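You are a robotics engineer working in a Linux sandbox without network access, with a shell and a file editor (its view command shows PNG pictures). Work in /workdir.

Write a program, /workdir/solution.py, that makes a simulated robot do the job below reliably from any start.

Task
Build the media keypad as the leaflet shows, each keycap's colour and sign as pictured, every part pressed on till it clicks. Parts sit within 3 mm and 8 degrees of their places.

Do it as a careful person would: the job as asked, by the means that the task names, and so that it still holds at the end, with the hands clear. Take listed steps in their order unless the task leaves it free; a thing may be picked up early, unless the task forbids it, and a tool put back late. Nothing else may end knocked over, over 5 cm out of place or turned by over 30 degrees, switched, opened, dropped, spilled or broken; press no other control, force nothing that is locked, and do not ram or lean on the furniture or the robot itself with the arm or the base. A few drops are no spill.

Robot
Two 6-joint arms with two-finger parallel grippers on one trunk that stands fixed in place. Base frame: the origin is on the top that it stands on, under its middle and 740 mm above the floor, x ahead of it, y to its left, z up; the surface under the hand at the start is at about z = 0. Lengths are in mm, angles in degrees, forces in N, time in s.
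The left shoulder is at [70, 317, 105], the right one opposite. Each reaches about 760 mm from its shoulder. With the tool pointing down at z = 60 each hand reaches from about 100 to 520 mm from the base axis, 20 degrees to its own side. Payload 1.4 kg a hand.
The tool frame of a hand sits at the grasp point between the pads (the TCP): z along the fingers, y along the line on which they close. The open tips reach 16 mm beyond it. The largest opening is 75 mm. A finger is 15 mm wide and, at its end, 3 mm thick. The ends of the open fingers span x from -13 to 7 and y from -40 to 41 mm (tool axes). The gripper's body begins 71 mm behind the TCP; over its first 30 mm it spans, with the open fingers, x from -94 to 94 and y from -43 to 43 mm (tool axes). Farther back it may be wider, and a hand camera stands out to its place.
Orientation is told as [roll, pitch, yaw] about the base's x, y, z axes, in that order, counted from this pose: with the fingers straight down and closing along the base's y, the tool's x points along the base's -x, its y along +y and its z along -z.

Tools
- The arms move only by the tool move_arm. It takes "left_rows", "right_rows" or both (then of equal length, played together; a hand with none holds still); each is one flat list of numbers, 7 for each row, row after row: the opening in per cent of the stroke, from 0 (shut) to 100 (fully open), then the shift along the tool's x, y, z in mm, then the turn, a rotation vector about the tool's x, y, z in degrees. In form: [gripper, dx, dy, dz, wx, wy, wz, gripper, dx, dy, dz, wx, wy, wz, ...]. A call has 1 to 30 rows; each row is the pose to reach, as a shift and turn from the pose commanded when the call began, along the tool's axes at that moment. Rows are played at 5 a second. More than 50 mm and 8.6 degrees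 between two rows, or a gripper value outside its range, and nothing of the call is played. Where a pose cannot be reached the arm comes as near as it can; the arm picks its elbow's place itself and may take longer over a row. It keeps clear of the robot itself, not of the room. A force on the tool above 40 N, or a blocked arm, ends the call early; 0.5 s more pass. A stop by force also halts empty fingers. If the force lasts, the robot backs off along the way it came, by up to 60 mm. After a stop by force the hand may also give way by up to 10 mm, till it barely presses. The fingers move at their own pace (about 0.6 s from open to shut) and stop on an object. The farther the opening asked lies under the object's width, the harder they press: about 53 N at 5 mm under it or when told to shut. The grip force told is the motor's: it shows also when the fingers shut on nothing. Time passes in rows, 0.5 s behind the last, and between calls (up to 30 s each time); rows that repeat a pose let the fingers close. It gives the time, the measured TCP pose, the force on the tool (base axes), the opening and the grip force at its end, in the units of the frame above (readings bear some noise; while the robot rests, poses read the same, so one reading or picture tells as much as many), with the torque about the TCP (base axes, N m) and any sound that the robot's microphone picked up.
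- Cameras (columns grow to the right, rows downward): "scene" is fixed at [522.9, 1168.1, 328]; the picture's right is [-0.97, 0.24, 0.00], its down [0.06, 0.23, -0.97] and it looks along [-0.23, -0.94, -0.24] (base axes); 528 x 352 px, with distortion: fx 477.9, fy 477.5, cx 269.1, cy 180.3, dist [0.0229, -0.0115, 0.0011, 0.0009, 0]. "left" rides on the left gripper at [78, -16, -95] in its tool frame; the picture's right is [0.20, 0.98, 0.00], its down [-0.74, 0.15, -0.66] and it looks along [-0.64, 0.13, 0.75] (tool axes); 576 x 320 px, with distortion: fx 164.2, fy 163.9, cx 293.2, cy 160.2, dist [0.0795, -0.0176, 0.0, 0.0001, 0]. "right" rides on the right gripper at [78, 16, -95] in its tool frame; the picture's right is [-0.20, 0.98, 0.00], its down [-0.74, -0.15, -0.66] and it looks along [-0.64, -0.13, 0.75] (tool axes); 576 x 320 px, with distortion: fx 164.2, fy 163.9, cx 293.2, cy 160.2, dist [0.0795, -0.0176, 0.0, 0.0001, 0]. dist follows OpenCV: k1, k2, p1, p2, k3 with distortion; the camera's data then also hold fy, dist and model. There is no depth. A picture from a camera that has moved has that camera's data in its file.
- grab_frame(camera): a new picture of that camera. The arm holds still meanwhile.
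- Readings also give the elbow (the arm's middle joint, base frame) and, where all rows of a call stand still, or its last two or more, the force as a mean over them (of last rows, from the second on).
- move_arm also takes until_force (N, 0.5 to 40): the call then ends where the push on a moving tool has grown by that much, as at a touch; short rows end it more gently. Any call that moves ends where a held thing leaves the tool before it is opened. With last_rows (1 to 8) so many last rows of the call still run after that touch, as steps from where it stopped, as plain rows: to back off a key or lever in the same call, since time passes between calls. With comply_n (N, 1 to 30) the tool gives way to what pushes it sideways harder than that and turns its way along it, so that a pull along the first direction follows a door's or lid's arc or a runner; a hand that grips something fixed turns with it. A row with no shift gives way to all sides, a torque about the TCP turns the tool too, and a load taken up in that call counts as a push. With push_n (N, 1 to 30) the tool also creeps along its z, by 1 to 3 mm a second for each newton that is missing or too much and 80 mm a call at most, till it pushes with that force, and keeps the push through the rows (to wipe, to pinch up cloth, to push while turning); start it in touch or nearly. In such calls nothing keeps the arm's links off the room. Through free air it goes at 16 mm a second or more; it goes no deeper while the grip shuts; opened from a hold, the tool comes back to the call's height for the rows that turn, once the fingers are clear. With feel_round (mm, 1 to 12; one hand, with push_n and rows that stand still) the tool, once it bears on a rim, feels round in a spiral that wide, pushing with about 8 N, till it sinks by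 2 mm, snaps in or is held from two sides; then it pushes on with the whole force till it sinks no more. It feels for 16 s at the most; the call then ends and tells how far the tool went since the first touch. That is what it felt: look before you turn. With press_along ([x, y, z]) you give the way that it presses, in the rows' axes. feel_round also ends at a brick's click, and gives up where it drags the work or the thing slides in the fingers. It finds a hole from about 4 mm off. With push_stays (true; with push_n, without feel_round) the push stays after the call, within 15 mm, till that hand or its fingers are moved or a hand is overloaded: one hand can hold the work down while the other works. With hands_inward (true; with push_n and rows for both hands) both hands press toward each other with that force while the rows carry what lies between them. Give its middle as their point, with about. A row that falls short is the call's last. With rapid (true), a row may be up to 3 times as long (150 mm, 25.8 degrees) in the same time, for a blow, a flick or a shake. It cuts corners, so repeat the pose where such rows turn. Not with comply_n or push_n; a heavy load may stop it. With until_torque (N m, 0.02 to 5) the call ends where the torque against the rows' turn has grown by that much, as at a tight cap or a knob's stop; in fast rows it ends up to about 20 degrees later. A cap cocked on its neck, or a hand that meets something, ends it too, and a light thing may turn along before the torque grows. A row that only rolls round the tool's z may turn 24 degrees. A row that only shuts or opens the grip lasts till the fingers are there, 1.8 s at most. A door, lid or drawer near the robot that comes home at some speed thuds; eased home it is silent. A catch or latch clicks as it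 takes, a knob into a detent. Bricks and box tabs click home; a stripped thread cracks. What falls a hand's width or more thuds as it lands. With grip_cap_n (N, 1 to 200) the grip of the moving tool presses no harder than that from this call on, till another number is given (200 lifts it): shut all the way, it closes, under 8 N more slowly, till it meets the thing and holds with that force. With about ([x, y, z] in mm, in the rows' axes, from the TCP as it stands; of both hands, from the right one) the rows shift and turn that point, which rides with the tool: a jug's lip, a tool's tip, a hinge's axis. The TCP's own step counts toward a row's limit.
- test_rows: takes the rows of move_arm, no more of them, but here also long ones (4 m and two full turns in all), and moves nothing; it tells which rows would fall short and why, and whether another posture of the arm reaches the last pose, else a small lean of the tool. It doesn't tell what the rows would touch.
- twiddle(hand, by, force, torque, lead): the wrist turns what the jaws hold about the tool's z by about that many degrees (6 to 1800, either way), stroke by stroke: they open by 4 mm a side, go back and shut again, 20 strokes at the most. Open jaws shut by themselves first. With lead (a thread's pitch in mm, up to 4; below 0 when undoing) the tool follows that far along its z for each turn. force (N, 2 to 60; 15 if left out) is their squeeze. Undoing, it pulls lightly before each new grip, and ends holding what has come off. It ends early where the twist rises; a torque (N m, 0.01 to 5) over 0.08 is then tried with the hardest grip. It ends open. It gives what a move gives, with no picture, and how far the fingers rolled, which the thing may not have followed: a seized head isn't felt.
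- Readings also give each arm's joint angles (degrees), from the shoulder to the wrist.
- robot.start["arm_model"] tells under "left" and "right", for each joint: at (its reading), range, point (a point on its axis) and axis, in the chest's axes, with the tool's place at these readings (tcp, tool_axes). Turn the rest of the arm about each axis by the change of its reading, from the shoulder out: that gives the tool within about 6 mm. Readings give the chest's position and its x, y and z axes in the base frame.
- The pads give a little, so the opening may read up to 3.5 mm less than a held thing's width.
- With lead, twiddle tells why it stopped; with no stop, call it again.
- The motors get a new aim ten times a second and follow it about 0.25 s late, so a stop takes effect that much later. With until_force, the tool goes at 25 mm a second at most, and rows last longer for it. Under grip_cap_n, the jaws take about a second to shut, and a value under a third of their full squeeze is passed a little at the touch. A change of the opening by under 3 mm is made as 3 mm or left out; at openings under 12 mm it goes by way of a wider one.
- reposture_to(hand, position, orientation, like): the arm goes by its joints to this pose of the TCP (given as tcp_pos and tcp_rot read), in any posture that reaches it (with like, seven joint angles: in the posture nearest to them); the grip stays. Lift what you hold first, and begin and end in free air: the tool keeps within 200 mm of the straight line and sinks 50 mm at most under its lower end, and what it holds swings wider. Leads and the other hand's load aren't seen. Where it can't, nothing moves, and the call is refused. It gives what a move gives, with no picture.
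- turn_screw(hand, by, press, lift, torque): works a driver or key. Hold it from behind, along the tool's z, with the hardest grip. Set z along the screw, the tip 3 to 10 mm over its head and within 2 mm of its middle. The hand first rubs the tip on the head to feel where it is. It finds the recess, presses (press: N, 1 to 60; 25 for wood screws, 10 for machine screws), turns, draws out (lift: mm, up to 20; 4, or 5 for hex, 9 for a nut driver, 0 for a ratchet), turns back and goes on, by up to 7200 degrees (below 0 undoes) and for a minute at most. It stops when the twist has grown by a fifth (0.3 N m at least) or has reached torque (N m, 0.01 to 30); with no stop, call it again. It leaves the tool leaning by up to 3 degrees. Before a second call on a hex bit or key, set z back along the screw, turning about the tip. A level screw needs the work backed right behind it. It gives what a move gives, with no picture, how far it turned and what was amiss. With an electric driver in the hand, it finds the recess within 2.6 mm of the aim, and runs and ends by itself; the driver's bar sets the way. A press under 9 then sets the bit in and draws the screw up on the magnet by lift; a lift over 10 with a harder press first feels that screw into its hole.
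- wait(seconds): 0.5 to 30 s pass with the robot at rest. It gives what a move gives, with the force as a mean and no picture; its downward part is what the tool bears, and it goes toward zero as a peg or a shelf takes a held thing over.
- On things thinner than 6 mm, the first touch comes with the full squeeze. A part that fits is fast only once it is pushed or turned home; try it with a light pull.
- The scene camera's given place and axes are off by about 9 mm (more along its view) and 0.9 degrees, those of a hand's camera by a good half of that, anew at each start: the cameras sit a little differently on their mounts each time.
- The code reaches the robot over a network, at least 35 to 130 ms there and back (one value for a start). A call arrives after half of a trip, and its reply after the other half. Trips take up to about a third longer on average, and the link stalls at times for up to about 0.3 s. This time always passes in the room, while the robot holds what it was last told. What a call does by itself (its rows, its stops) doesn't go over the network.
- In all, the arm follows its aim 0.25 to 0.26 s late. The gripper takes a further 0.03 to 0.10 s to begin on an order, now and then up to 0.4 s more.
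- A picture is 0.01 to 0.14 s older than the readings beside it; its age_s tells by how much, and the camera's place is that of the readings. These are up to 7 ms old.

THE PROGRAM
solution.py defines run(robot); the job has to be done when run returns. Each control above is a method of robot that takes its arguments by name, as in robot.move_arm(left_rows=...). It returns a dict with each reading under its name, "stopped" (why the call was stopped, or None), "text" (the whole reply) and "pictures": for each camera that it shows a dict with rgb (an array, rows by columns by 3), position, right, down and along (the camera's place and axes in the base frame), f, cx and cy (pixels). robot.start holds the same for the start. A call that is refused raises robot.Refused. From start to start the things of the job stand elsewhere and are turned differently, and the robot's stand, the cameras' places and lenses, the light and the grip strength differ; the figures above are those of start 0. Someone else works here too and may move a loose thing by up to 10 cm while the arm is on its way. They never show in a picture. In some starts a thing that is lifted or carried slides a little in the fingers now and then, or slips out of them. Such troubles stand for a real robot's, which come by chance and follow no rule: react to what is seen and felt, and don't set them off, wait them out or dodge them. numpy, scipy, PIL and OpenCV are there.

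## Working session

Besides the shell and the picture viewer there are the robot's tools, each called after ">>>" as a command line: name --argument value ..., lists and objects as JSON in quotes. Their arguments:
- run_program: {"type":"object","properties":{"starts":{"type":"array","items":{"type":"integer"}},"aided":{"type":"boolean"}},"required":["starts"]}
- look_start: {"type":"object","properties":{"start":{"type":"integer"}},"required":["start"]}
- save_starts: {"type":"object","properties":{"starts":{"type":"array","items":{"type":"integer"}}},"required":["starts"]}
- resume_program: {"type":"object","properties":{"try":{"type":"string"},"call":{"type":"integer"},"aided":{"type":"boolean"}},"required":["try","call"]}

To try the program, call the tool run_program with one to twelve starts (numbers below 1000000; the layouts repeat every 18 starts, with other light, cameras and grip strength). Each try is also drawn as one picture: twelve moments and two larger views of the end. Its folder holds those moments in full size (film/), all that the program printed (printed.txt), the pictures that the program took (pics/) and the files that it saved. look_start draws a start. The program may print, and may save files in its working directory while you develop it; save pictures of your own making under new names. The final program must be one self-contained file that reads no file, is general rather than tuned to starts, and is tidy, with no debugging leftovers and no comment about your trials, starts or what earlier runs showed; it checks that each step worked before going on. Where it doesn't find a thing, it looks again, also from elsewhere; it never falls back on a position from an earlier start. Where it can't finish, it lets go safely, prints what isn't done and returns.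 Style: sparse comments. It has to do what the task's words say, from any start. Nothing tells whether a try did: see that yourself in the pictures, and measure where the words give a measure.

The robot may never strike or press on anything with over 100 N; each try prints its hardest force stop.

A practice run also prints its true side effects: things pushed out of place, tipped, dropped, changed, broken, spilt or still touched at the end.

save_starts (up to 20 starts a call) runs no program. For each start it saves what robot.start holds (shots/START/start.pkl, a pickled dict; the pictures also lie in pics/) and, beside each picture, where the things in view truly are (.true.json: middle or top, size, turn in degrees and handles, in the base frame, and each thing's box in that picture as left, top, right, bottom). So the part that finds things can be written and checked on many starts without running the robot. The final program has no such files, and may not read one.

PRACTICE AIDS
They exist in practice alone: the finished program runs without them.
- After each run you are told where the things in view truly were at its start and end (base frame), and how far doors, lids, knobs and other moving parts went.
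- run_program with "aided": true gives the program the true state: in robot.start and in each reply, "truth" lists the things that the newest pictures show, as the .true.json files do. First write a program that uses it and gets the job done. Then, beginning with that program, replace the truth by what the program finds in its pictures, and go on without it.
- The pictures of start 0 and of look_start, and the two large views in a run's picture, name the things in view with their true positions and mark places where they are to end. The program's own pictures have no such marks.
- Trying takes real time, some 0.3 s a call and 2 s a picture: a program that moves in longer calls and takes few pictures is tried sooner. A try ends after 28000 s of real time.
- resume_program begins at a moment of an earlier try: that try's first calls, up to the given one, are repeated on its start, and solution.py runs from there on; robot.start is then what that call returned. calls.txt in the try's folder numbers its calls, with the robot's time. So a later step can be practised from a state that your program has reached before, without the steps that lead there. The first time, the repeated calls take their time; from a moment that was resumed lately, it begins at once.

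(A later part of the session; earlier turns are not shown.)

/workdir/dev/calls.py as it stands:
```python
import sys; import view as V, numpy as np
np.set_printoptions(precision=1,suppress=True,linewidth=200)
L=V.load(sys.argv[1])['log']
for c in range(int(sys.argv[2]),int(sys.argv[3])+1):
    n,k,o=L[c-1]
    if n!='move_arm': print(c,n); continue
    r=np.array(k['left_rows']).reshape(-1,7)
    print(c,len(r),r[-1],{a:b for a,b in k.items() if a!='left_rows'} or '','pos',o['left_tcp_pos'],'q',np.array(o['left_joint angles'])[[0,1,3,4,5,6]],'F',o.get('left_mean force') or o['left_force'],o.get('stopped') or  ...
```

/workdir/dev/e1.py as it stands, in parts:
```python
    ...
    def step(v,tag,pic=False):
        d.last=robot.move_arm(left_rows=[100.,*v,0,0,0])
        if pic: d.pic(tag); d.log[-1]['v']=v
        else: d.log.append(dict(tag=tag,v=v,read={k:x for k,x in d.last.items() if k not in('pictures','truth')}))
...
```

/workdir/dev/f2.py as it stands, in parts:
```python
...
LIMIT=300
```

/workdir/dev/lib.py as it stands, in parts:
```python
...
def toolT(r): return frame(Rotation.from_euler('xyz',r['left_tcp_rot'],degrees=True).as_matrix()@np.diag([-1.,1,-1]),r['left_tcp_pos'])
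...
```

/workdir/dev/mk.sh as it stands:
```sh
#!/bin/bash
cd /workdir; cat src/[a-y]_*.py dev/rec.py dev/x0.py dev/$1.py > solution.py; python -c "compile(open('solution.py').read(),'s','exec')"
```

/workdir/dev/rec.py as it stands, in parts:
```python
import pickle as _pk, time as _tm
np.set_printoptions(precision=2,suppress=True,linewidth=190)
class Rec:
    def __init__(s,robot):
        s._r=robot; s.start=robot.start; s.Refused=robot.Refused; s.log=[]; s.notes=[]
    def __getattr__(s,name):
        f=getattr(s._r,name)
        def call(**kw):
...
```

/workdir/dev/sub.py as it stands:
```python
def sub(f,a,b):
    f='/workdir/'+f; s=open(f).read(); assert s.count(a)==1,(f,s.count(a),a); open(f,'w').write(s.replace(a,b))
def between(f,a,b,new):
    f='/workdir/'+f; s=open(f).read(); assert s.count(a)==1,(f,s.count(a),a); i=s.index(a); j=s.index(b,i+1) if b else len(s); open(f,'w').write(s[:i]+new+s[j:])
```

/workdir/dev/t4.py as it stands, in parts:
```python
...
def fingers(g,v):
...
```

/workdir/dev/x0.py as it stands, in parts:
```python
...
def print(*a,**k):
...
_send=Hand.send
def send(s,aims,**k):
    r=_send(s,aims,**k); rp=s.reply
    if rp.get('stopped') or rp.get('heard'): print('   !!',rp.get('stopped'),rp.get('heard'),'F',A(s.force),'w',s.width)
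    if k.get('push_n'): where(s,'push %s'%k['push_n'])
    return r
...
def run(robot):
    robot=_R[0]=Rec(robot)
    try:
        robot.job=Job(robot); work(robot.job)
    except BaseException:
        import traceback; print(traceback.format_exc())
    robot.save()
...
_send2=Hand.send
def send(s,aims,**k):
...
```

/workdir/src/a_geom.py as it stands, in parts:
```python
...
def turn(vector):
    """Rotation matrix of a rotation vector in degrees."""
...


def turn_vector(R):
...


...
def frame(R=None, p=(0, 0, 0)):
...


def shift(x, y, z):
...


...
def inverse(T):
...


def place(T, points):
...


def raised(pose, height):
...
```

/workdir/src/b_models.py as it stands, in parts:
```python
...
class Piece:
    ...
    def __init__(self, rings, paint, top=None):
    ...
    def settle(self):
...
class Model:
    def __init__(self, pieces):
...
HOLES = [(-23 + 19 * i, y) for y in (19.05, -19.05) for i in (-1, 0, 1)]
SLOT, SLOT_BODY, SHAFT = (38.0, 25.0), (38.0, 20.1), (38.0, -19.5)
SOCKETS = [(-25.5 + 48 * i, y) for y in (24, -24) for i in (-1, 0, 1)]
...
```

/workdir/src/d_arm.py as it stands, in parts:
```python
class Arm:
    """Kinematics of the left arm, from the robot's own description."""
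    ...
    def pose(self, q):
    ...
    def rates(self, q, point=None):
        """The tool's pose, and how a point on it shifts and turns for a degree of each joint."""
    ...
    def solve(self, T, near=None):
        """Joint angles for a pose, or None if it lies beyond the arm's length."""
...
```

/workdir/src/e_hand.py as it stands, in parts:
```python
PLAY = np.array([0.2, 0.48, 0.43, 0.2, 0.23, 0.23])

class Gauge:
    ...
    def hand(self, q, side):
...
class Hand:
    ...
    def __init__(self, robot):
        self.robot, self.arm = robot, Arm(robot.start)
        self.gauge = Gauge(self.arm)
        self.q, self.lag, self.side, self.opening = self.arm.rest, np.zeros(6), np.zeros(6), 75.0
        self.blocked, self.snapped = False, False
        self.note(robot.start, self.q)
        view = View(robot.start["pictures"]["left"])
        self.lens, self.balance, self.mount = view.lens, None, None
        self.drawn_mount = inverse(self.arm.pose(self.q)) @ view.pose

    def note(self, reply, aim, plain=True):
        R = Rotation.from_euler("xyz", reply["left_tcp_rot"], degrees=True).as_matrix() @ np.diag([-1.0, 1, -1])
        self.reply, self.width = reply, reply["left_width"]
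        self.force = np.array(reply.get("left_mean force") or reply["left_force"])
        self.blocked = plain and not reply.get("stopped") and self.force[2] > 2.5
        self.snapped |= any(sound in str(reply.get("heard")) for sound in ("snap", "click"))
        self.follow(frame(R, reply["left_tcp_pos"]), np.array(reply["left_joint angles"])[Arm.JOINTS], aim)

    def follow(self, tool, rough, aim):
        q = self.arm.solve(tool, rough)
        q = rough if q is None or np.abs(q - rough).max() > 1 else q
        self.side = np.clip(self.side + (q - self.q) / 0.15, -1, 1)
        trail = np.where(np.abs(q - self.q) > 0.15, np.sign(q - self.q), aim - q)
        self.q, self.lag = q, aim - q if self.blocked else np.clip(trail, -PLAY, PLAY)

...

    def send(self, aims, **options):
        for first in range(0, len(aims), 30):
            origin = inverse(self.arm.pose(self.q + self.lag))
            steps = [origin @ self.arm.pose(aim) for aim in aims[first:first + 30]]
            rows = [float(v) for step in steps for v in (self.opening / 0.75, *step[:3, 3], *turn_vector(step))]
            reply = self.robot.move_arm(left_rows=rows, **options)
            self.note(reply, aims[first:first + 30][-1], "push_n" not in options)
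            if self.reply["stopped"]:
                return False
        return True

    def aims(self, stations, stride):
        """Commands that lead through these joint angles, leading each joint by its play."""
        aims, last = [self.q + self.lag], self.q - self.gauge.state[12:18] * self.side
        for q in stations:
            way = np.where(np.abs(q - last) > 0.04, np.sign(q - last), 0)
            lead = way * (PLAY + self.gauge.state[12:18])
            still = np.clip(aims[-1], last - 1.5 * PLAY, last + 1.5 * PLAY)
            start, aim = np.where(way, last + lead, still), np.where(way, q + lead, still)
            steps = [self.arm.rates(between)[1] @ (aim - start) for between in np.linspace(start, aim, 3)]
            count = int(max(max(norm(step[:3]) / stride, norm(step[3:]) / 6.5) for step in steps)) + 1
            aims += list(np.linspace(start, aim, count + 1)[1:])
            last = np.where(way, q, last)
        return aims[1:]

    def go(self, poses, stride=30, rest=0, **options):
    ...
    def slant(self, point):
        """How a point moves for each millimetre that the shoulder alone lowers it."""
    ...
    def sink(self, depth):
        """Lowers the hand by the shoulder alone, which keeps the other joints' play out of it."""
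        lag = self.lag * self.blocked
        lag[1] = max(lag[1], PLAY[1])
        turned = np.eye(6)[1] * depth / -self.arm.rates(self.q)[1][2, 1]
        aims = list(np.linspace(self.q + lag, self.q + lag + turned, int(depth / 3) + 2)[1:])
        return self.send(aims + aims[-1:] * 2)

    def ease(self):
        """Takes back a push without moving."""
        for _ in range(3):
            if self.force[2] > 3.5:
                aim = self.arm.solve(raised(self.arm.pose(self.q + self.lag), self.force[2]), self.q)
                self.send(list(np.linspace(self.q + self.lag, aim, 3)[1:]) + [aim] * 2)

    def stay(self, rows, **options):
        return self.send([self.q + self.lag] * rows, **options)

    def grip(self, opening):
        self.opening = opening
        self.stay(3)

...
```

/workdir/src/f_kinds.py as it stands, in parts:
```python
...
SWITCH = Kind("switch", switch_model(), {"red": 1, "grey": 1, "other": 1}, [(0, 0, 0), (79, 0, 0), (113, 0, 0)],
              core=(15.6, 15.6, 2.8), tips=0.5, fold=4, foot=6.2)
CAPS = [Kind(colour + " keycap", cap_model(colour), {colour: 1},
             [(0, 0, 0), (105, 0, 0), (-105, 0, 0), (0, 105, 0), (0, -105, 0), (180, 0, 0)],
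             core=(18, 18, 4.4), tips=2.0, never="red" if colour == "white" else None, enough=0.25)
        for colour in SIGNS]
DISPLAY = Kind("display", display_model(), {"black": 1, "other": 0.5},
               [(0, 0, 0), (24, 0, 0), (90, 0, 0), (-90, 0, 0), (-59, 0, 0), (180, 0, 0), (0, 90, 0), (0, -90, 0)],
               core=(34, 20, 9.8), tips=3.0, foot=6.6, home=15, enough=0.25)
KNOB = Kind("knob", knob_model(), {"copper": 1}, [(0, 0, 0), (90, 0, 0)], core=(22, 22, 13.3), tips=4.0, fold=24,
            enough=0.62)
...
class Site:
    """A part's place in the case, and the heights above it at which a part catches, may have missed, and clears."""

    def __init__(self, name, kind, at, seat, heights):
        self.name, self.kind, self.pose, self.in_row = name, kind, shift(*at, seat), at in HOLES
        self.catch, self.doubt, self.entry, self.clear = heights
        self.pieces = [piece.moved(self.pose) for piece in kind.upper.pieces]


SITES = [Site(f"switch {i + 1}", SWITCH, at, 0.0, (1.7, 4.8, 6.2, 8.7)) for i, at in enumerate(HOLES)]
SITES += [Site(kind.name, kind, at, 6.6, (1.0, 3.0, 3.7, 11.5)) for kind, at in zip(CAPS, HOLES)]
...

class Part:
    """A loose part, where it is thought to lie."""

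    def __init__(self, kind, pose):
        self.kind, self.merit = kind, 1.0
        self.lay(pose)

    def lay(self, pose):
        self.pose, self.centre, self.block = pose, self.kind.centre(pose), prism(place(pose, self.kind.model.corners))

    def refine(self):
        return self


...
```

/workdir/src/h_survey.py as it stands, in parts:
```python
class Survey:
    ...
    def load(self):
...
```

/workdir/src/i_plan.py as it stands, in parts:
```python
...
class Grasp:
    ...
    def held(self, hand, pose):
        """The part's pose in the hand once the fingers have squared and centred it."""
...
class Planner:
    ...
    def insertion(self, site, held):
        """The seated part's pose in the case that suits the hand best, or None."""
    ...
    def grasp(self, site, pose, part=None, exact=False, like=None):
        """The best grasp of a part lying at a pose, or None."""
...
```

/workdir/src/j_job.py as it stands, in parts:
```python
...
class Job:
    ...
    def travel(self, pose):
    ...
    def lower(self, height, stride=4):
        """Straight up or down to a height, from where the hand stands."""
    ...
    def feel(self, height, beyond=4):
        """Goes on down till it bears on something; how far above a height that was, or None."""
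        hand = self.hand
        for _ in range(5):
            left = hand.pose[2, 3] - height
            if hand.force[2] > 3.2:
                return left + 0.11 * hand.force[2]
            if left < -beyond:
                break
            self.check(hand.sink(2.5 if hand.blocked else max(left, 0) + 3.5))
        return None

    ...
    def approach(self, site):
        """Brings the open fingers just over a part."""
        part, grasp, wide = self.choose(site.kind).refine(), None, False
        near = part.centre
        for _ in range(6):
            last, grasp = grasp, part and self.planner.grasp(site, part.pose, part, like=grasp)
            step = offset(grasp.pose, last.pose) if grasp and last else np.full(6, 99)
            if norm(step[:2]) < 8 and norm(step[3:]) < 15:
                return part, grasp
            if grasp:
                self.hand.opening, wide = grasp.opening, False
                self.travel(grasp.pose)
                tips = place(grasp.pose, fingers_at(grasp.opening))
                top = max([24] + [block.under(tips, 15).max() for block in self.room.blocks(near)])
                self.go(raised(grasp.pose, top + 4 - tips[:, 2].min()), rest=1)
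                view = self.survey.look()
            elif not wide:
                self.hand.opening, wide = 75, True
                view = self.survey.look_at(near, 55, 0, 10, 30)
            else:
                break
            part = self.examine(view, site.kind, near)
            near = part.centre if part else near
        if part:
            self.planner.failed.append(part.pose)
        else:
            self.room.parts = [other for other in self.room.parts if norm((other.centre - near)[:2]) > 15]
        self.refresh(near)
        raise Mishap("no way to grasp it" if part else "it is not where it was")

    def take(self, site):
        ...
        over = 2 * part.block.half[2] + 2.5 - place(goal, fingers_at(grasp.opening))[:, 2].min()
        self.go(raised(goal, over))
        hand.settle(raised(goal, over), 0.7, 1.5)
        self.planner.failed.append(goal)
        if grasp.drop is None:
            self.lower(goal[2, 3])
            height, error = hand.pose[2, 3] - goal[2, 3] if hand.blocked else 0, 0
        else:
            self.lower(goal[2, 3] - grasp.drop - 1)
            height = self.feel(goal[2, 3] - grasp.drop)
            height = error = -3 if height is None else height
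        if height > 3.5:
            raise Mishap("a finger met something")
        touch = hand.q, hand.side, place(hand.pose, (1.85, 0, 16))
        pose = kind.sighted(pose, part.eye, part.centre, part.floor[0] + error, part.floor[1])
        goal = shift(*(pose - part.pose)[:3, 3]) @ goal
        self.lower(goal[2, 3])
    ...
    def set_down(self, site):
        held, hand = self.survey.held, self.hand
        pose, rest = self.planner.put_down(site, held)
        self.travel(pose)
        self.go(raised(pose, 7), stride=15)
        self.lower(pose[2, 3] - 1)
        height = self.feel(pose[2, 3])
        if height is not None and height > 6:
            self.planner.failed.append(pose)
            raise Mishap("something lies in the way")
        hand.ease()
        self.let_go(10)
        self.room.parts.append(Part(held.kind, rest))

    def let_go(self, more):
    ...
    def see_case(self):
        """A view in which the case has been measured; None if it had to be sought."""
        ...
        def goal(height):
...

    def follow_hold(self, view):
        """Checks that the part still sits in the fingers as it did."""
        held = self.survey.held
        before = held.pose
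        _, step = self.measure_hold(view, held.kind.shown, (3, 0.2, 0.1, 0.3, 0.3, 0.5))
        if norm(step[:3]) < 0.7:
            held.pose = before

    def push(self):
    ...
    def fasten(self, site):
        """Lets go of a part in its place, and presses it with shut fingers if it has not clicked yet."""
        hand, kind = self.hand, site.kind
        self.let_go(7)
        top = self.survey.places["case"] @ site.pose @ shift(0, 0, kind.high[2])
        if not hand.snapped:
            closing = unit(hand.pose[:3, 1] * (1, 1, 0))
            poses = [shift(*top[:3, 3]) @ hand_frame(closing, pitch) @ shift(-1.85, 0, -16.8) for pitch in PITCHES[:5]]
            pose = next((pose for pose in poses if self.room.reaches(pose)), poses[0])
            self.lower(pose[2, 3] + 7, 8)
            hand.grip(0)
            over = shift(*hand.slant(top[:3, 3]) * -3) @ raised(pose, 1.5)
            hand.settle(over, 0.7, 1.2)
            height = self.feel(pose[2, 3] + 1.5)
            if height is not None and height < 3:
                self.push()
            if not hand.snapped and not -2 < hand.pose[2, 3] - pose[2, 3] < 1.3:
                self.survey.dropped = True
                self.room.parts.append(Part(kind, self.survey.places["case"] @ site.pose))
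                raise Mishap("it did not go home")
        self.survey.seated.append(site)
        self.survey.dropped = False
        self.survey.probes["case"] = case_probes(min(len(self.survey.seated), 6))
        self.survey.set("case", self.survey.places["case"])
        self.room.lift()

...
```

View /workdir/dev/v.png

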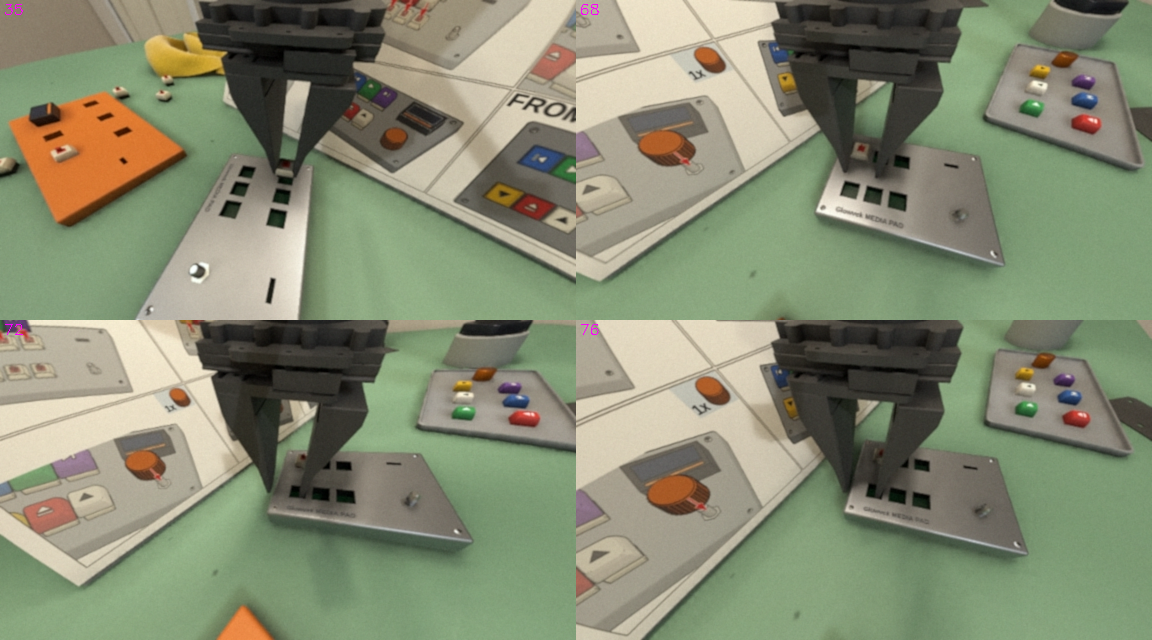

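```bash
cd /workdir; cut -c1-130 runs/020_start12/out.txt | sed -n '12,$p' | grep -v "track\|hold step" | head -120
```

```text
[23] == switch 1 t 43 cpu 22
[30]   examine [371.3 444.6 8.3] y27 t0 m0.72 fl(0, False) lean0 moved 3.5 key sw[375 443 8] y-155 t0;
[30]   grasp c1.9 p0 sk0 o22 cov23 drop 6.0 r345
[33]   feel 0.7 F3
[49]      settled part [0.3 0.3 8.1] t0 F-1
[50]      sink part [-0.8 -0.4 1.6] t2 F2
[51]      sink part [-0.7 -0.2 1.4] t2 F4
[52]      push 20 part [-1.2 1.0 -0.0] t2 F14
[53]      push 30 part [-2.5 -0.2 -2.4] t2 F25
[56]      eased part [-1.8 0.5 1.9] t2 F2
[65]      unsettled tip [2.3 1.6 5.4] F3
[65]   feel 4.3 F3
[65] switch 1: it did not go home; trying again
[70]   examine [340.9 365.7 8.2] y46 t82 m0.74 fl(0, False) lean0 moved 38.6 
[74]   examine [341.1 367.4 8.1] y46 t82 m0.70 fl(0, False) lean0 moved 1.8 key sw[344 365 8] y136 t90;
[74]   grasp c11.3 p0 sk0 o25 cov21 drop 6.3 r287
[79]   feel 0.9 F3
[85]   put down at [318 449] tilt hand 27 part 61
[89]   feel -0.0 F4
[95]   examine [369.0 362.5 19.1] y46 t5 m0.36 fl(16.8, True) lean0 moved 101.0 key sw[327 450 8] y-150 t79;
[99]   examine None 
[102]   examine [321.9 449.7 8.5] y122 t77 m0.61 fl(0, False) lean0 moved 99.7 
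[105]   examine [321.8 451.1 8.2] y123 t77 m0.72 fl(0, False) lean0 moved 1.5 key sw[327 450 8] y-150 t79;
[105]   grasp c8.0 p-14 sk0 o25 cov25 drop 4.9 r304
[108]   feel 1.6 F5
[113]   put down at [319 450] tilt hand 45 part 17
[117]   feel -0.1 F4
[123]   examine [316.2 450.8 8.1] y-26 t1 m0.74 fl(0, False) lean0 moved 3.2 key sw[319 449 8] y151 t0;
[123]   grasp c0.7 p0 sk0 o25 cov23 drop 5.7 r298
[131]   feel -0.3 F4
[147]      settled part [0.3 0.8 7.8] t1 F-0
[148]      sink part [-0.5 -0.1 1.7] t1 F1
[149]      sink part [-0.5 0.2 1.5] t2 F3
[150]    !! None snap F [-0.1 -2.3 13.5] w 14.3
[150]      push 20 part [-0.8 0.6 -0.7] t1 F14
[152]      eased part [-1.0 0.3 0.8] t1 F4
[154] == switch 2 t 265 cpu 64
[158]   examine [372.9 515.6 8.2] y33 t0 m0.69 fl(0, False) lean0 moved 50.8 
[162]   examine [373.6 516.7 8.2] y33 t0 m0.71 fl(0, False) lean0 moved 1.3 key sw[376 514 8] y-146 t0;
[162]   grasp c0.4 p0 sk0 o25 cov23 drop 5.9 r381
[168]   feel 1.0 F4
[187]      settled part [0.3 0.7 9.5] t1 F0
[188]      sink part [-0.6 -0.2 1.2] t1 F2
[189]      sink part [-0.7 -0.2 0.8] t1 F4
[190]      push 20 part [-0.5 0.6 -1.3] t1 F14
[191]      push 30 part [-1.8 -0.4 -3.4] t1 F25
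[194]      eased part [-0.9 0.4 -0.2] t2 F2
[195]    !! None snap F [-1.3 -0.4 2.4] w 21.4
[196] == blue keycap t 327 cpu 71
[200]   examine [154.5 197.3 8.9] y-130 t1 m0.79 fl(4.0, False) lean0 moved 2.4 blue k[156 198 9] y-133 t0;
[200]   grasp c0.6 p-7 sk0 o27 cov26 drop 0.5 r139
[203]   feel 0.9 F4
[216]      settled part [1.6 1.3 11.4] t0 F2
[217]      sink part [-0.4 -0.4 1.6] t2 F3
[218]      sink part [-0.6 -0.4 1.4] t2 F4
[219]    !! None snap F [2.9 -2.6 14.1] w 17.0
[219]      push 20 part [-0.8 1.4 -1.3] t2 F14
[222]      eased part [-1.8 0.4 0.2] t2 F1
[224] == green keycap t 364 cpu 73
[228]   examine [223.1 201.7 9.1] y-131 t1 m0.58 fl(4.0, False) lean0 moved 3.3 green [224 201 9] y-133 t0;
[228]   grasp c0.5 p0 sk0 o27 cov25 drop 1.2 r190
[231]   feel -0.2 F5
[240]      settled part [1.0 1.0 11.2] t0 F-0
[241]      sink part [-0.6 -0.3 1.7] t2 F3
[242]      sink part [-0.3 -0.1 1.6] t2 F4
[243]    !! None snap F [1.1 -1.6 13.9] w 17.0
[243]      push 20 part [-0.4 1.3 -1.5] t2 F14
[246]      eased part [-1.8 0.0 0.1] t2 F2
[248] == display t 399 cpu 77
[252]   examine [446.7 500.5 11.3] y-8 t27 m0.57 fl(0, False) lean1 moved 5.0 displa[449 500 11] y-11 t28;
[252]   grasp c2.5 p-7 sk0 o45 cov95 drop 1.8 r432
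[256]   feel 1.4 F3
[274]      unsettled part [-0.0 0.0 8.7] t0 F-1
[275]      sink part [0.2 0.2 7.6] t1 F2
[276]      sink part [-0.2 -0.1 6.6] t1 F6
[277]      push 20 part [-0.3 0.3 5.2] t1 F15
[278]      push 30 part [-0.3 0.7 3.9] t0 F25
[281]      eased part [-0.6 0.4 6.6] t1 F4
[282]    !! None snap F [-4.9 0.2 18.7] w 33.0
[292]      unsettled part [-0.3 -0.6 1.2] t1 F23
[293]      push 20 part [-0.4 -0.6 1.3] t1 F22
[294]      push 30 part [-0.3 -0.3 0.3] t1 F27
[297]      eased part [-0.4 -0.4 3.1] t2 F5
[301] Traceback (most recent call last):
  File "solution.py", line 1902, in run
    robot.job=Job(robot); work(robot.job)
                          ~~~~^^^^^^^^^^^
  File "solution.py", line 1919, in work
    SITES[:]=[SITES[i] for i in (0,1,6,7,12,13)]; job.work()
                                                  ~~~~~~~~^^
  File "solution.py", line 1815, in work
    self.mount(site)
    ~~~~~~~~~~^^^^^^
  File "solution.py", line 1897, in mount
    def mount(s,site): print('==',site.name,'t %.0f cpu %d'%(s.hand.reply.get('time',0),_tm.process_time()-_t0)); _mount(s,site)
                                                                                                                  ~~~~~~^^^^^^^^
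  File "solution.py", line 1793, in mount
    if self.insert(site):
       ~~~~~~~~~~~^^^^^^
  File "solution.py", line 1729, in insert
    hand.settle(shift(*drift) @ goal(site.entry), 0.45, 1.2, 8, foot)
    ~~~~~~~~~~~^^^^^^^^^^^^^^^^^^^^^^^^^^^^^^^^^^^^^^^^^^^^^^^^^^^^^^
  File "solution.py", line 1846, in new
    r=old(s,*a,**k); f(s,r,*a,**k); return r
  File "solution.py", line 791, in settle
    if not (self.go([pose]) if norm(error) > 12 else self.send([self.creep(pose, point, weights)])):
                                                     ~~~~~~~~~^^^^^^^^^^^^^^^^^^^^^^^^^^^^^^^^^^^^
  File "solution.py", line 1915, in send
    if len(_R[0].log)>LIMIT: raise KeyboardInterrupt
                             ^^^^^^^^^^^^^^^^^^^^^^^
KeyboardInterrupt
```

```bash
cd /workdir; grep -n "hold step\|track" runs/020_start12/out.txt | tail -9 | cut -c1-130; cut -c1-130 runs/020_start8/out.txt | sed -n '12,$p' | grep -v "track\|hold step" | head -24; cd dev; python calls.py 020_start12 266 276 | cut -c1-150;  python calls.py 020_start12 180 188 | cut -c1-150; cat > t35.py <<'E'
from lib import *
for run in sorted(glob.glob('/workdir/runs/01[6-9]*')+glob.glob('/workdir/runs/02*')):
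    D=V.load(run.split('/')[-1]); F=[]
    for n,k,o in D['log']:
        if n=='move_arm' and o['left_tcp_pos'][2]>62: F.append([o['left_force'][2],o['left_force'][0],o['left_force'][1]])
    F=np.array(F); print(run[-12:],len(F),F.mean(0).round(1),F.std(0).round(1),F[:,0].min(),F[:,0].max())
print([t for t in D['log'][1][2]['truth']][:2])
E
python t35.py | cut -c1-400
```

```text
105:[252]    track holder [0.3 -1.9 0.0 -0.0] mis 5
109:[260]    hold step [-1.5 0.3 -0.1] [-0.0 -2.0 -0.0] at [-1.5 0.1 18.5] mis 13 w 33.0 sure True
110:[264]    track case [-1.0 -1.7 0.1 0.2] mis 10
111:[266]    track case [-0.4 -0.4 -0.6 0.1] mis 9
112:[266]    hold step [0.4 0.1 -0.1] [0.0 0.3 0.2] at [-1.1 0.2 18.5] mis 9 w 33.0 sure True
120:[284]    track case [0.6 0.4 -2.1 0.1] mis 10
121:[284]    hold step [0.2 0.1 -0.0] [0.1 0.0 0.1] at [-1.4 0.2 18.5] mis 9 w 33.0 sure True
126:[300]    track case [0.4 0.6 -0.2 0.1] mis 10
127:[300]    hold step [0.1 0.1 -0.1] [0.1 -0.1 0.1] at [-1.4 0.2 18.5] mis 9 w 33.0 sure True
[16] == switch 1 t 38 cpu 29
[19]   examine [478.9 543.9 8.4] y22 t1 m0.69 fl(0, False) lean0 moved 1.4 key sw[470 537 8] y-70 t0;
[19]   grasp c10.0 p14 sk0 o22 cov22 drop 4.6 r481
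[25]   feel 1.2 F3
[41]      settled part [-0.5 0.1 8.3] t0 F0
[42]      sink part [1.1 0.4 2.5] t1 F3
[43]      push 20 part [0.6 0.7 1.6] t1 F13
[44]      push 30 part [0.6 1.4 -1.8] t2 F25
[47]      eased part [0.4 1.3 2.1] t3 F3
[56]      unsettled tip [0.6 -0.0 -9.2] F13
[56]   feel -9.3 F13
[57]      push 20 tip [0.5 -0.1 -9.6] F18
[58]      push 30 tip [0.6 -0.1 -10.4] F25
[61]      eased tip [0.7 -0.0 -8.9] F3
[61] switch 1: it did not go home; trying again
[66]   examine None key sw[414 232 20] y-122 t0;
[69]   examine None key sw[415 232 20] y-122 t0;
[69] switch 1: it is not where it was; trying again
[74]   examine [527.9 407.9 7.4] y71 t1 m0.50 fl(0, False) lean0 moved 5.6 key sw[522 399 8] y-20 t0;
[74]   grasp c1.6 p14 sk0 o25 cov19 drop 3.6 r480
[82]   feel 0.7 F20
[90] switch 1: the fingers shut on nothing; trying again
[95]   examine [506.4 507.2 13.9] y46 t0 m0.73 fl(12.0, True) lean0 moved 2.3 key sw[496 502 14] y-135 t0;
[95]   grasp c5.9 p-7 sk0 o25 cov4 drop 0.5 r491
266 grab_frame
267 1 [ 0.  -0.5 -2.9  3.6  0.1  0.2  0.3]  pos [427.9, 280.6, 40.7] q [ 0.5 24.9 92.5 57.5 95.5 47.3] F [-1.8, 0.0, 0.2]  
268 1 [ 0.  -2.1 -0.8 -2.5  0.6 -0.4 -0.7]  pos [428.1, 281.1, 41.1] q [ 0.4 24.8 92.5 57.5 95.4 47.4] F [0.4, -0.4, 1.6]  
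269 1 [ 0.  -1.2 -0.7 -0.2  0.3 -0.2 -0.4]  pos [427.8, 281.3, 41.0] q [ 0.3 24.8 92.5 57.5 95.5 47.3] F [-1.8, 0.4, 0.7]  
270 1 [ 0.  -0.7 -0.6  0.2  0.2 -0.2 -0.3]  pos [428.2, 281.4, 40.9] q [ 0.3 24.8 92.5 57.5 95.6 47.9] F [-0.2, -0.4, 1.5]  
271 1 [ 0.  -1.8 -0.8 -3.5  0.5 -0.6  0.1]  pos [428.2, 280.8, 41.3] q [ 0.4 24.8 92.5 57.5 95.5 47.8] F [0.6, -0.5, 1.3]  
272 1 [ 0.  -0.6 -1.1 -0.7  0.3 -0.3  0.6]  pos [428.5, 280.6, 41.9] q [ 0.4 24.6 92.7 57.3 95.4 47.5] F [1.0, 0.9, 1.4]  
273 1 [ 0.  -2.  -1.2  1.5 -0.1 -0.2  0. ]  pos [428.5, 280.7, 41.6] q [ 0.5 24.6 92.7 57.3 95.5 47.5] F [-1.3, -0.7, 0.0]  
274 1 [ 0.  -0.6 -0.7  0.4  0.  -0.1 -0.2]  pos [428.6, 280.5, 41.5] q [ 0.5 24.7 92.7 57.2 95.5 47.5] F [-1.8, 0.4, -0.6]  
275 5 [ 0.   3.4  2.   9.8 -1.4  1.3  0.2]  pos [429.0, 280.9, 40.4] q [ 0.4 25.1 92.3 57.5 95.5 47.4] F [-3.32, -0.26, 2.5]  
276 5 [ 0.   2.5  2.3  7.6 -0.9  0.9  0.2]  pos [428.6, 280.6, 39.4] q [ 0.5 25.4 92.  57.8 95.5 47.4] F [-3.4, 0.55, 6.28]  
180 grab_frame
181 4 [ 0.   2.1 -1.  35.7  0.3  1.4 -1. ]  pos [384.8, 324.3, 44.7] q [  0.3  19.9  99.3  59.9  88.7 -43. ] F [1.0, -0.8, 1.4]  
182 grab_frame
183 1 [ 0.  -1.3  5.2  2.4 -0.8  0.1 -0.3]  pos [386.1, 326.5, 39.2] q [  0.3  20.9  99.3  59.3  89.3 -42.7] F [-0.4, -0.1, 0.1]  
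184 1 [ 0.  -2.2  0.3 -6.7 -0.8 -1.2 -0.5]  pos [387.8, 326.1, 39.8] q [  0.3  20.8  99.3  58.9  89.3 -42.2] F [0.6, -0.1, -0.4]  
185 1 [ 0.   1.3 -1.4 -1.8  0.2  0.2 -0.1]  pos [387.6, 326.5, 42.2] q [  0.1  20.3  99.3  58.9  89.2 -42. ] F [-1.4, -0.3, -1.3]  
186 1 [ 0.   1.9 -0.8  3.   0.6  0.5  0.1]  pos [387.6, 326.8, 42.1] q [  0.1  20.3  99.3  58.9  89.3 -42.1] F [1.2, 0.1, 0.8]  
187 1 [ 0.   0.1 -1.1  3.9  0.9  0.3  0.9]  pos [387.1, 326.0, 41.8] q [  0.2  20.4  99.3  59.1  89.2 -42.7] F [-0.5, -0.2, 0.2]  
188 6 [ 0.   1.5 -1.5 11.4  1.2  1.6 -0.1]  pos [386.3, 325.6, 33.4] q [  0.3  21.9  99.3  58.9  89.1 -42.7] F [-1.24, -0.14, 2.43]  
s/016_start2 7 [-0.3 -0.3 -0.5] [0.8 2.6 0.6] -1.2 1.5
s/016_start9 9 [-0.2 -0.5 -0.3] [0.6 1.9 1.3] -0.8 0.9
/017_start19 9 [-0.2 -0.3 -0.3] [0.6 2.  1.1] -1.4 0.4
/017_start25 10 [-0.1 -0.1 -0.1] [1.  2.2 1.4] -1.8 1.4
/017_start28 11 [-0.4 -0.3  0. ] [0.5 1.3 1.1] -1.4 0.4
/017_start35 9 [-0.1 -0.6 -0.2] [0.8 2.5 0.9] -1.8 1.0
/017_start40 9 [0.3 0.6 0.1] [0.7 2.2 1.2] -1.0 1.1
/017_start44 10 [-0.3 -0.9 -0.6] [0.6 2.2 1.1] -1.5 0.5
/017_start52 15 [-0.3 -0.6  0.1] [0.7 1.8 1. ] -1.6 0.9
/017_start60 10 [ 0.  -0.4 -0.3] [0.5 1.7 1. ] -0.8 0.8
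s/018_start0 46 [-0.2 -0.3 -0. ] [0.8 1.3 1. ] -1.7 1.2
/018_start12 75 [-0.5 -0.4 -0.2] [0.7 1.3 0.7] -1.9 1.4
/019_start12 134 [-0.3 -0.6 -0.1] [0.9 1.8 0.8] -2.2 1.9
s/019_start3 65 [-0.5 -0.4 -0.4] [0.9 1.8 1. ] -2.4 1.9
/020_start12 52 [-0.5 -0.3 -0.2] [0.7 1.3 0.7] -2.3 1.0
s/020_start3 12 [-0.2  0.2  0.1] [0.9 1.6 0.5] -2.2 0.9
s/020_start8 31 [-0.5 -0.4 -0.2] [0.7 1.8 0.9] -1.7 0.7
[{'name': 'keypad case', 'centre': [388.0, 270.0, 14.0], 'size': [128.0, 88.0, 28.0], 'yaw': 147.0, 'tilt': 0, 'foot_top_z': [0.0, 28.0]}, {'name': 'key switch', 'centre': [595.0, 526.0, 8.0], 'size': [16.0, 16.0, 17.0], 'yaw': -141.0, 'tilt': 0, 'foot_top_z': [0.0, 17.0]}]
```

```bash
cd /workdir/dev; cat > t36.py <<'E'
from lib import *
rows=[]
for run in ('020_start12','020_start3','020_start8'):
    D=V.load(run); arm=Arm(D['start']); q0=None
    for i,(n,k,o) in enumerate(D['log']):
        if n!='move_arm': continue
        r=np.array(k['left_rows']).reshape(-1,7); q=arm.solve(toolT(o),np.array(o['left_joint angles'])[Arm.JOINTS]); F=np.array(o.get('left_mean force') or o['left_force']); M=np.array(o.get('left_mean torque') or o['left_torque'])
        J=arm.rates(q)[1]; tau=-(J[:3].T@F*57.3/1000+J[3:].T@M); tz=-J[2]*F[2]*.0573
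        if q0 is not None and len(k)==1 and F0[2]>6 and F[2]>3 and F0[2]-F[2]>3 and len(r)==4:
            c=arm.solve(arm.pose(q0)@frame(turn(r[-1,4:]),r[-1,1:4]),q); rows.append((c-q,tau-t0,tz-z0))
        q0=q;F0=F;t0=tau;z0=tz
R=np.array(rows); print(len(R))
for j in range(6): print(j,R[:6,0,j],R[:6,1,j],R[:6,2,j],(R[:,0,j]@R[:,1,j])/(R[:,1,j]@R[:,1,j]),(R[:,0,j]@R[:,2,j])/(R[:,2,j]@R[:,2,j]))
E
python t36.py
```

```text
26
0 [-0.01  0.04  0.02 -0.01  0.01  0.11] [0.17 0.38 0.2  0.09 0.17 0.28] [0. 0. 0. 0. 0. 0.] -0.009516476317404666 nan
1 [-1.42 -1.3  -0.81 -0.6  -1.39 -1.24] [-3.24 -2.72 -1.21 -1.93 -3.62 -2.  ] [-3.22 -2.69 -1.13 -1.82 -3.57 -2.06] 0.3846397990130539 0.39351618052450255
2 [-3.43 -1.25 -1.96 -1.32 -3.4  -1.23] [-2.53 -2.02 -1.23 -1.49 -2.9  -1.47] [-2.2  -1.87 -0.78 -1.26 -2.43 -1.42] 1.1587202789125388 1.3180846092453364
3 [5.2  1.99 2.84 1.78 5.07 1.99] [ 0.2   0.2  -0.19  0.02  0.05  0.18] [0.43 0.31 0.14 0.21 0.38 0.19] 0.09354867350337512 9.841338820488017
4 [-0.08  0.16  0.07  0.   -0.01  0.24] [0.12 0.09 0.08 0.18 0.13 0.04] [0.35 0.3  0.12 0.19 0.35 0.2 ] 0.2050277998122931 0.15937948029790447
5 [-0.01  0.03  0.02  0.09  0.01  0.21] [-0.08  0.05 -0.04  0.01 -0.08  0.08] [ 0. -0.  0.  0. -0. -0.] 0.032235112900669216 -0.5808862480746863/workdir/dev/t36.py:13: RuntimeWarning: invalid value encountered in scalar divide
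  for j in range(6): print(j,R[:6,0,j],R[:6,1,j],R[:6,2,j],(R[:,0,j]@R[:,1,j])/(R[:,1,j]@R[:,1,j]),(R[:,0,j]@R[:,2,j])/(R[:,2,j]@R[:,2,j]))
```

```bash
cd /workdir/dev; python - <<'E'
from sub import *
sub('src/e_hand.py','PLAY = np.array([0.2, 0.48, 0.43, 0.2, 0.23, 0.23])','PLAY = np.array([0.21, 0.52, 0.48, 0.24, 0.26, 0.24])\nGIVE = 1.9')
sub('src/e_hand.py','def note(self, reply, aim, plain=True):','def note(self, reply, aim):')
sub('src/e_hand.py','self.blocked = plain and not reply.get("stopped") and self.force[2] > 2.5','self.blocked = self.force[2] > 2.2')
sub('src/e_hand.py','self.q, self.lag = q, aim - q if self.blocked else np.clip(trail, -PLAY, PLAY)','self.q, self.lag = q, np.clip(trail, -PLAY, PLAY)')
between('src/e_hand.py','    def send(self','    def aims(self','''    def send(self, aims, sunk=None, **options):
        """Commands joint angles; a hand that bears on something has its command sunk into it, which is taken back."""
        sunk = self.blocked * min(self.force[2], 6) * GIVE if sunk is None else sunk
        for first in range(0, len(aims), 30):
            origin = inverse(raised(self.arm.pose(self.q + self.lag), -sunk * (first == 0)))
            steps = [origin @ self.arm.pose(aim) for aim in aims[first:first + 30]]
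            rows = [float(v) for step in steps for v in (self.opening / 0.75, *step[:3, 3], *turn_vector(step))]
            self.note(self.robot.move_arm(left_rows=rows, **options), aims[first:first + 30][-1])
            if self.reply["stopped"]:
                return False
        return True

''')
sub('src/e_hand.py','''        return self.send(aims + aims[-1:] * 2)
''','''        return self.send(aims + aims[-1:] * 2, 0)
''')
between('src/e_hand.py','    def ease(self','    def grip','''    def ease(self):
        """Takes back a push without moving."""
        for _ in range(4):
            if self.force[2] > 3:
                self.stay(3, min(0.8 * GIVE * self.force[2], 40))

    def stay(self, rows, sunk=0, **options):
        return self.send([self.q + self.lag] * rows, sunk, **options)

''')
sub('src/e_hand.py','self.blocked, self.snapped = False, False','self.snapped = False')
sub('src/j_job.py','hand.sink(2.5 if hand.blocked else max(left, 0) + 3.5)','hand.sink(3 if hand.blocked else max(left, 0) + 7)')
sub('src/j_job.py','self.lower(goal[2, 3] - grasp.drop - 1)','self.lower(goal[2, 3] - grasp.drop - 7)')
sub('src/j_job.py','self.lower(pose[2, 3] - 1)','self.lower(pose[2, 3] - 6)')
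between('src/j_job.py','        for _ in range(6):\n            seat','    def follow_hold','''        for aside in ((0, 0), (0, 0), (0.9, 0), (-0.9, 0), (0, 0.8), (0, -0.8), (1.8, 0), (-1.8, 0)):
            seat = self.planner.insertion(site, held.pose) if held.sure else None
            if seat is None:
                return False
            if not over_it:
                self.travel(goal(0))
                if self.see_case() is None:
                    continue
            self.go(goal(site.clear + 2), stride=15, rest=1)
            view = self.see_case()
            over_it = view is not None
            if not over_it:
                continue
            self.follow_hold(view)
            foot = place(held.pose, (0, 0, -held.kind.foot))
            drift = hand.slant(place(hand.pose, foot)) * (site.entry - site.clear)
            hand.settle(shift(*drift) @ goal(site.entry) @ shift(*aside, 0), site.fine, 1.2, 8, foot)
            hand.snapped = False
            height = self.feel(goal(site.catch)[2, 3])
            height = -9 if height is None else height + site.catch
            if -2.5 < height < site.doubt and (held.kind is not SWITCH or height > 3.2):
                self.push()
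                height = hand.pose[2, 3] - goal(0)[2, 3]
            if hand.snapped or -2.5 < height < 0.52 * site.entry:
                self.fasten(site)
                return True
            # A part that misses rests on the rim, which tells its height in the fingers.
            eye, centre = (hand.pose @ hand.mount)[:3, 3], held.kind.centre(hand.pose @ held.pose)
            error = 0.7 * np.clip(height - site.entry, -2.5, 2.5) * (abs(height - site.entry) < 4)
            held.pose = inverse(hand.pose) @ shift(*(centre - eye) * error / (eye - centre)[2]) @ hand.pose @ held.pose
            self.lower(goal(site.clear + 2)[2, 3], 6)
        return False

''')
sub('src/j_job.py','''        self.let_go(7)
        top''','''        hand.ease()
        self.let_go(7)
        top''')
sub('src/f_kinds.py','def __init__(self, name, kind, at, seat, heights):','def __init__(self, name, kind, at, seat, heights, fine):')
sub('src/f_kinds.py','self.catch, self.doubt, self.entry, self.clear = heights','(self.catch, self.doubt, self.entry, self.clear), self.fine = heights, fine')
between('src/f_kinds.py','SITES = [Site','class Part:','''SITES = [Site(f"switch {i + 1}", SWITCH, at, 0.0, (1.7, 4.8, 6.2, 8.7), 0.6) for i, at in enumerate(HOLES)]
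SITES += [Site(kind.name, kind, at, 6.6, (1.0, 3.2, 3.7, 11.5), 0.6) for kind, at in zip(CAPS, HOLES)]
SITES += [Site("display", DISPLAY, SLOT_BODY, 0.0, (5.0, 8.5, 6.6, 9.5), 0.45),
          Site("knob", KNOB, SHAFT, 2.0, (7, 11, 9.2, 12), 0.45)]


''')
sub('src/f_kinds.py','tips=0.5','tips=0.2')
sub('src/b_models.py','(38.0, 20.1)','(38.0, 20.0)')
sub('dev/x0.py','''def send(s,aims,**k):
    r=_send(s,aims,**k)''','''def send(s,*a,**k):
    r=_send(s,*a,**k)''')
sub('dev/x0.py','''def send(s,aims,**k):
    if len(_R[0].log)>LIMIT: raise KeyboardInterrupt
    return _send2(s,aims,**k)''','''def send(s,*a,**k):
    if len(_R[0].log)>LIMIT: raise KeyboardInterrupt
    return _send2(s,*a,**k)''')
sub('dev/x0.py',"print(traceback.format_exc())","print(traceback.format_exc()[-900:] if len(robot.log)<=LIMIT else 'LIMIT')")
E
cd ..; dev/mk.sh f2
```

```text
(no output)
```

>>> run_program --starts '[0,3,8]' --aided true

```text
start 0: the program ran to its end; ended at 508 s after 302 calls; force stops 0; side effects: none; picture: runs/021_start0/film.png
truly, at the start (base frame, mm): keypad case middle [353.0, 346.0, 14.0], turned -33.0 degrees; key switch middle [571.0, 353.0, 8.0], turned 78.0 degrees; key switch middle [542.0, 387.0, 8.0], turned 105.0 degrees; key switch middle [605.0, 435.0, 8.0], turned -139.0 degrees; key switch middle [525.0, 589.0, 8.0], turned 51.0 degrees; key switch middle [492.0, 561.0, 8.0], turned 102.0 degrees; key switch middle [478.0, 353.0, 8.0], turned -20.0 degrees; blue keycap middle [154.0, 168.0, 9.0], turned -128.0 degrees; green keycap middle [221.0, 176.0, 9.0], turned -128.0 degrees; purple keycap middle [124.0, 130.0, 9.0], turned -128.0 degrees; yellow keycap middle [162.0, 100.0, 9.0], turned -128.0 degrees;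 red keycap middle [183.0, 206.0, 9.0], turned -128.0 degrees; white keycap middle [192.0, 138.0, 9.0], turned -128.0 degrees; display module middle [374.0, 455.0, 10.0], turned 66.0 degrees; copper knob middle [112.0, 76.0, 12.0], turned -128.0 degrees; switch holder middle [495.0, 467.0, 6.0], turned -135.0 degrees
truly, at the end (base frame, mm): keypad case middle [354.0, 347.0, 14.0], turned -35.0 degrees; key switch middle [479.0, 336.0, 8.0], turned 104.0 degrees; key switch middle [605.0, 435.0, 8.0], turned -139.0 degrees; key switch middle [525.0, 589.0, 8.0], turned 51.0 degrees; key switch middle [492.0, 561.0, 8.0], turned 102.0 degrees; blue keycap middle [330.0, 386.0, 28.0], turned -34.0 degrees; green keycap middle [346.0, 375.0, 28.0], turned -34.0 degrees; display module middle [372.0, 452.0, 10.0], turned 66.0 degrees; switch holder middle [495.0, 467.0, 6.0], turned -135.0 degrees; keycap tray middle [158.0, 134.0, 5.0], turned -128.0 degrees; keypad leaflet middle [527.0, 55.0, 133.0], turned -131.0 degrees; yellow polishing cloth middle [766.0, 380.0, 18.0], its own corners [[804.0, 313.0, 1.0], [874.0, 362.0, 7.0], [690.0, 423.0, 1.0], [671.0, 297.0, 1.0]], 29% lying open

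start 3: the program ran to its end; ended at 452 s after 301 calls; force stops 0; side effects: kp green is still touched; kp green does not stay where it was left; picture: runs/021_start3/film.png
truly, at the start (base frame, mm): keypad case middle [367.0, 286.0, 14.0], turned 161.0 degrees; key switch middle [589.0, 421.0, 8.0], turned 160.0 degrees; key switch middle [645.0, 431.0, 8.0], turned 26.0 degrees; key switch middle [604.0, 486.0, 8.0], turned 38.0 degrees; key switch middle [411.0, 482.0, 8.0], turned 132.0 degrees; key switch middle [458.0, 525.0, 8.0], turned 112.0 degrees; key switch middle [462.0, 468.0, 14.0], turned -135.0 degrees; blue keycap middle [126.0, 191.0, 9.0], turned -130.0 degrees; green keycap middle [193.0, 198.0, 9.0], turned -130.0 degrees; purple keycap middle [95.0, 154.0, 9.0], turned -130.0 degrees; yellow keycap middle [132.0, 124.0, 9.0], turned -130.0 degrees; red keycap middle [156.0, 228.0, 9.0], turned -130.0 degrees; white keycap middle [163.0, 161.0, 9.0], turned -130.0 degrees; display module middle [533.0, 529.0, 14.0], turned 32.0 degrees; copper knob middle [82.0, 100.0, 12.0], turned -130.0 degrees; switch holder middle [495.0, 467.0, 6.0], turned -135.0 degrees
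truly, at the end (base frame, mm): keypad case middle [368.0, 285.0, 14.0], turned 161.0 degrees; key switch middle [589.0, 421.0, 8.0], turned 160.0 degrees; key switch middle [645.0, 431.0, 8.0], turned 26.0 degrees; key switch middle [604.0, 486.0, 8.0], turned 38.0 degrees; key switch middle [402.0, 254.0, 19.0], turned -18.0 degrees; key switch middle [457.0, 622.0, 8.0], turned 113.0 degrees; key switch middle [384.0, 260.0, 19.0], turned 161.0 degrees; blue keycap middle [402.0, 254.0, 28.0], turned 162.0 degrees; green keycap middle [387.0, 260.0, 38.0], turned 161.0 degrees; purple keycap middle [96.0, 161.0, 9.0], turned -130.0 degrees; yellow keycap middle [133.0, 131.0, 9.0], turned -129.0 degrees; red keycap middle [157.0, 235.0, 9.0], turned -130.0 degrees; white keycap middle [163.0, 167.0, 9.0], turned -130.0 degrees; display module middle [533.0, 529.0, 14.0], turned 32.0 degrees; copper knob middle [83.0, 108.0, 12.0], turned -129.0 degrees; keypad leaflet middle [488.0, 116.0, 133.0], turned -136.0 degrees

start 8: the program ran to its end; ended at 438 s after 301 calls; force stops 0; side effects: kp knob is still touched; picture: runs/021_start8/film.png
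truly, at the start (base frame, mm): keypad case middle [388.0, 270.0, 14.0], turned 147.0 degrees; key switch middle [595.0, 526.0, 8.0], turned -141.0 degrees; key switch middle [613.0, 434.0, 8.0], turned 72.0 degrees; key switch middle [522.0, 399.0, 8.0], turned -20.0 degrees; key switch middle [549.0, 568.0, 9.0], turned -45.0 degrees; key switch middle [496.0, 502.0, 14.0], turned -135.0 degrees; key switch middle [470.0, 537.0, 8.0], turned -70.0 degrees; blue keycap middle [168.0, 172.0, 9.0], turned -138.0 degrees; green keycap middle [236.0, 168.0, 9.0], turned -138.0 degrees; purple keycap middle [132.0, 140.0, 9.0], turned -138.0 degrees; yellow keycap middle [164.0, 104.0, 9.0], turned -138.0 degrees; red keycap middle [204.0, 204.0, 9.0], turned -138.0 degrees; white keycap middle [200.0, 136.0, 9.0], turned -138.0 degrees; display module middle [487.0, 359.0, 6.0], turned 72.0 degrees; copper knob middle [111.0, 89.0, 12.0], turned -138.0 degrees; keypad leaflet middle [484.0, 58.0, 133.0], turned -140.0 degrees
truly, at the end (base frame, mm): keypad case middle [387.0, 270.0, 14.0], turned 148.0 degrees; key switch middle [595.0, 526.0, 8.0], turned -141.0 degrees; key switch middle [613.0, 434.0, 8.0], turned 72.0 degrees; key switch middle [397.0, 242.0, 19.0], turned -31.0 degrees; key switch middle [549.0, 568.0, 8.0], turned -45.0 degrees; key switch middle [497.0, 502.0, 14.0], turned -135.0 degrees; key switch middle [413.0, 232.0, 19.0], turned -121.0 degrees; blue keycap middle [413.0, 232.0, 28.0], turned 148.0 degrees; green keycap middle [397.0, 242.0, 28.0], turned 147.0 degrees; purple keycap middle [132.0, 140.0, 9.0], turned -138.0 degrees; yellow keycap middle [164.0, 104.0, 9.0], turned -138.0 degrees; red keycap middle [204.0, 204.0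, 9.0], turned -138.0 degrees; white keycap middle [200.0, 136.0, 9.0], turned -138.0 degrees; display module middle [345.0, 273.0, 20.0], turned 148.0 degrees; copper knob middle [367.0, 307.0, 57.0], turned -106.0 degrees; switch holder middle [495.0, 466.0, 6.0], turned -135.0 degrees
```

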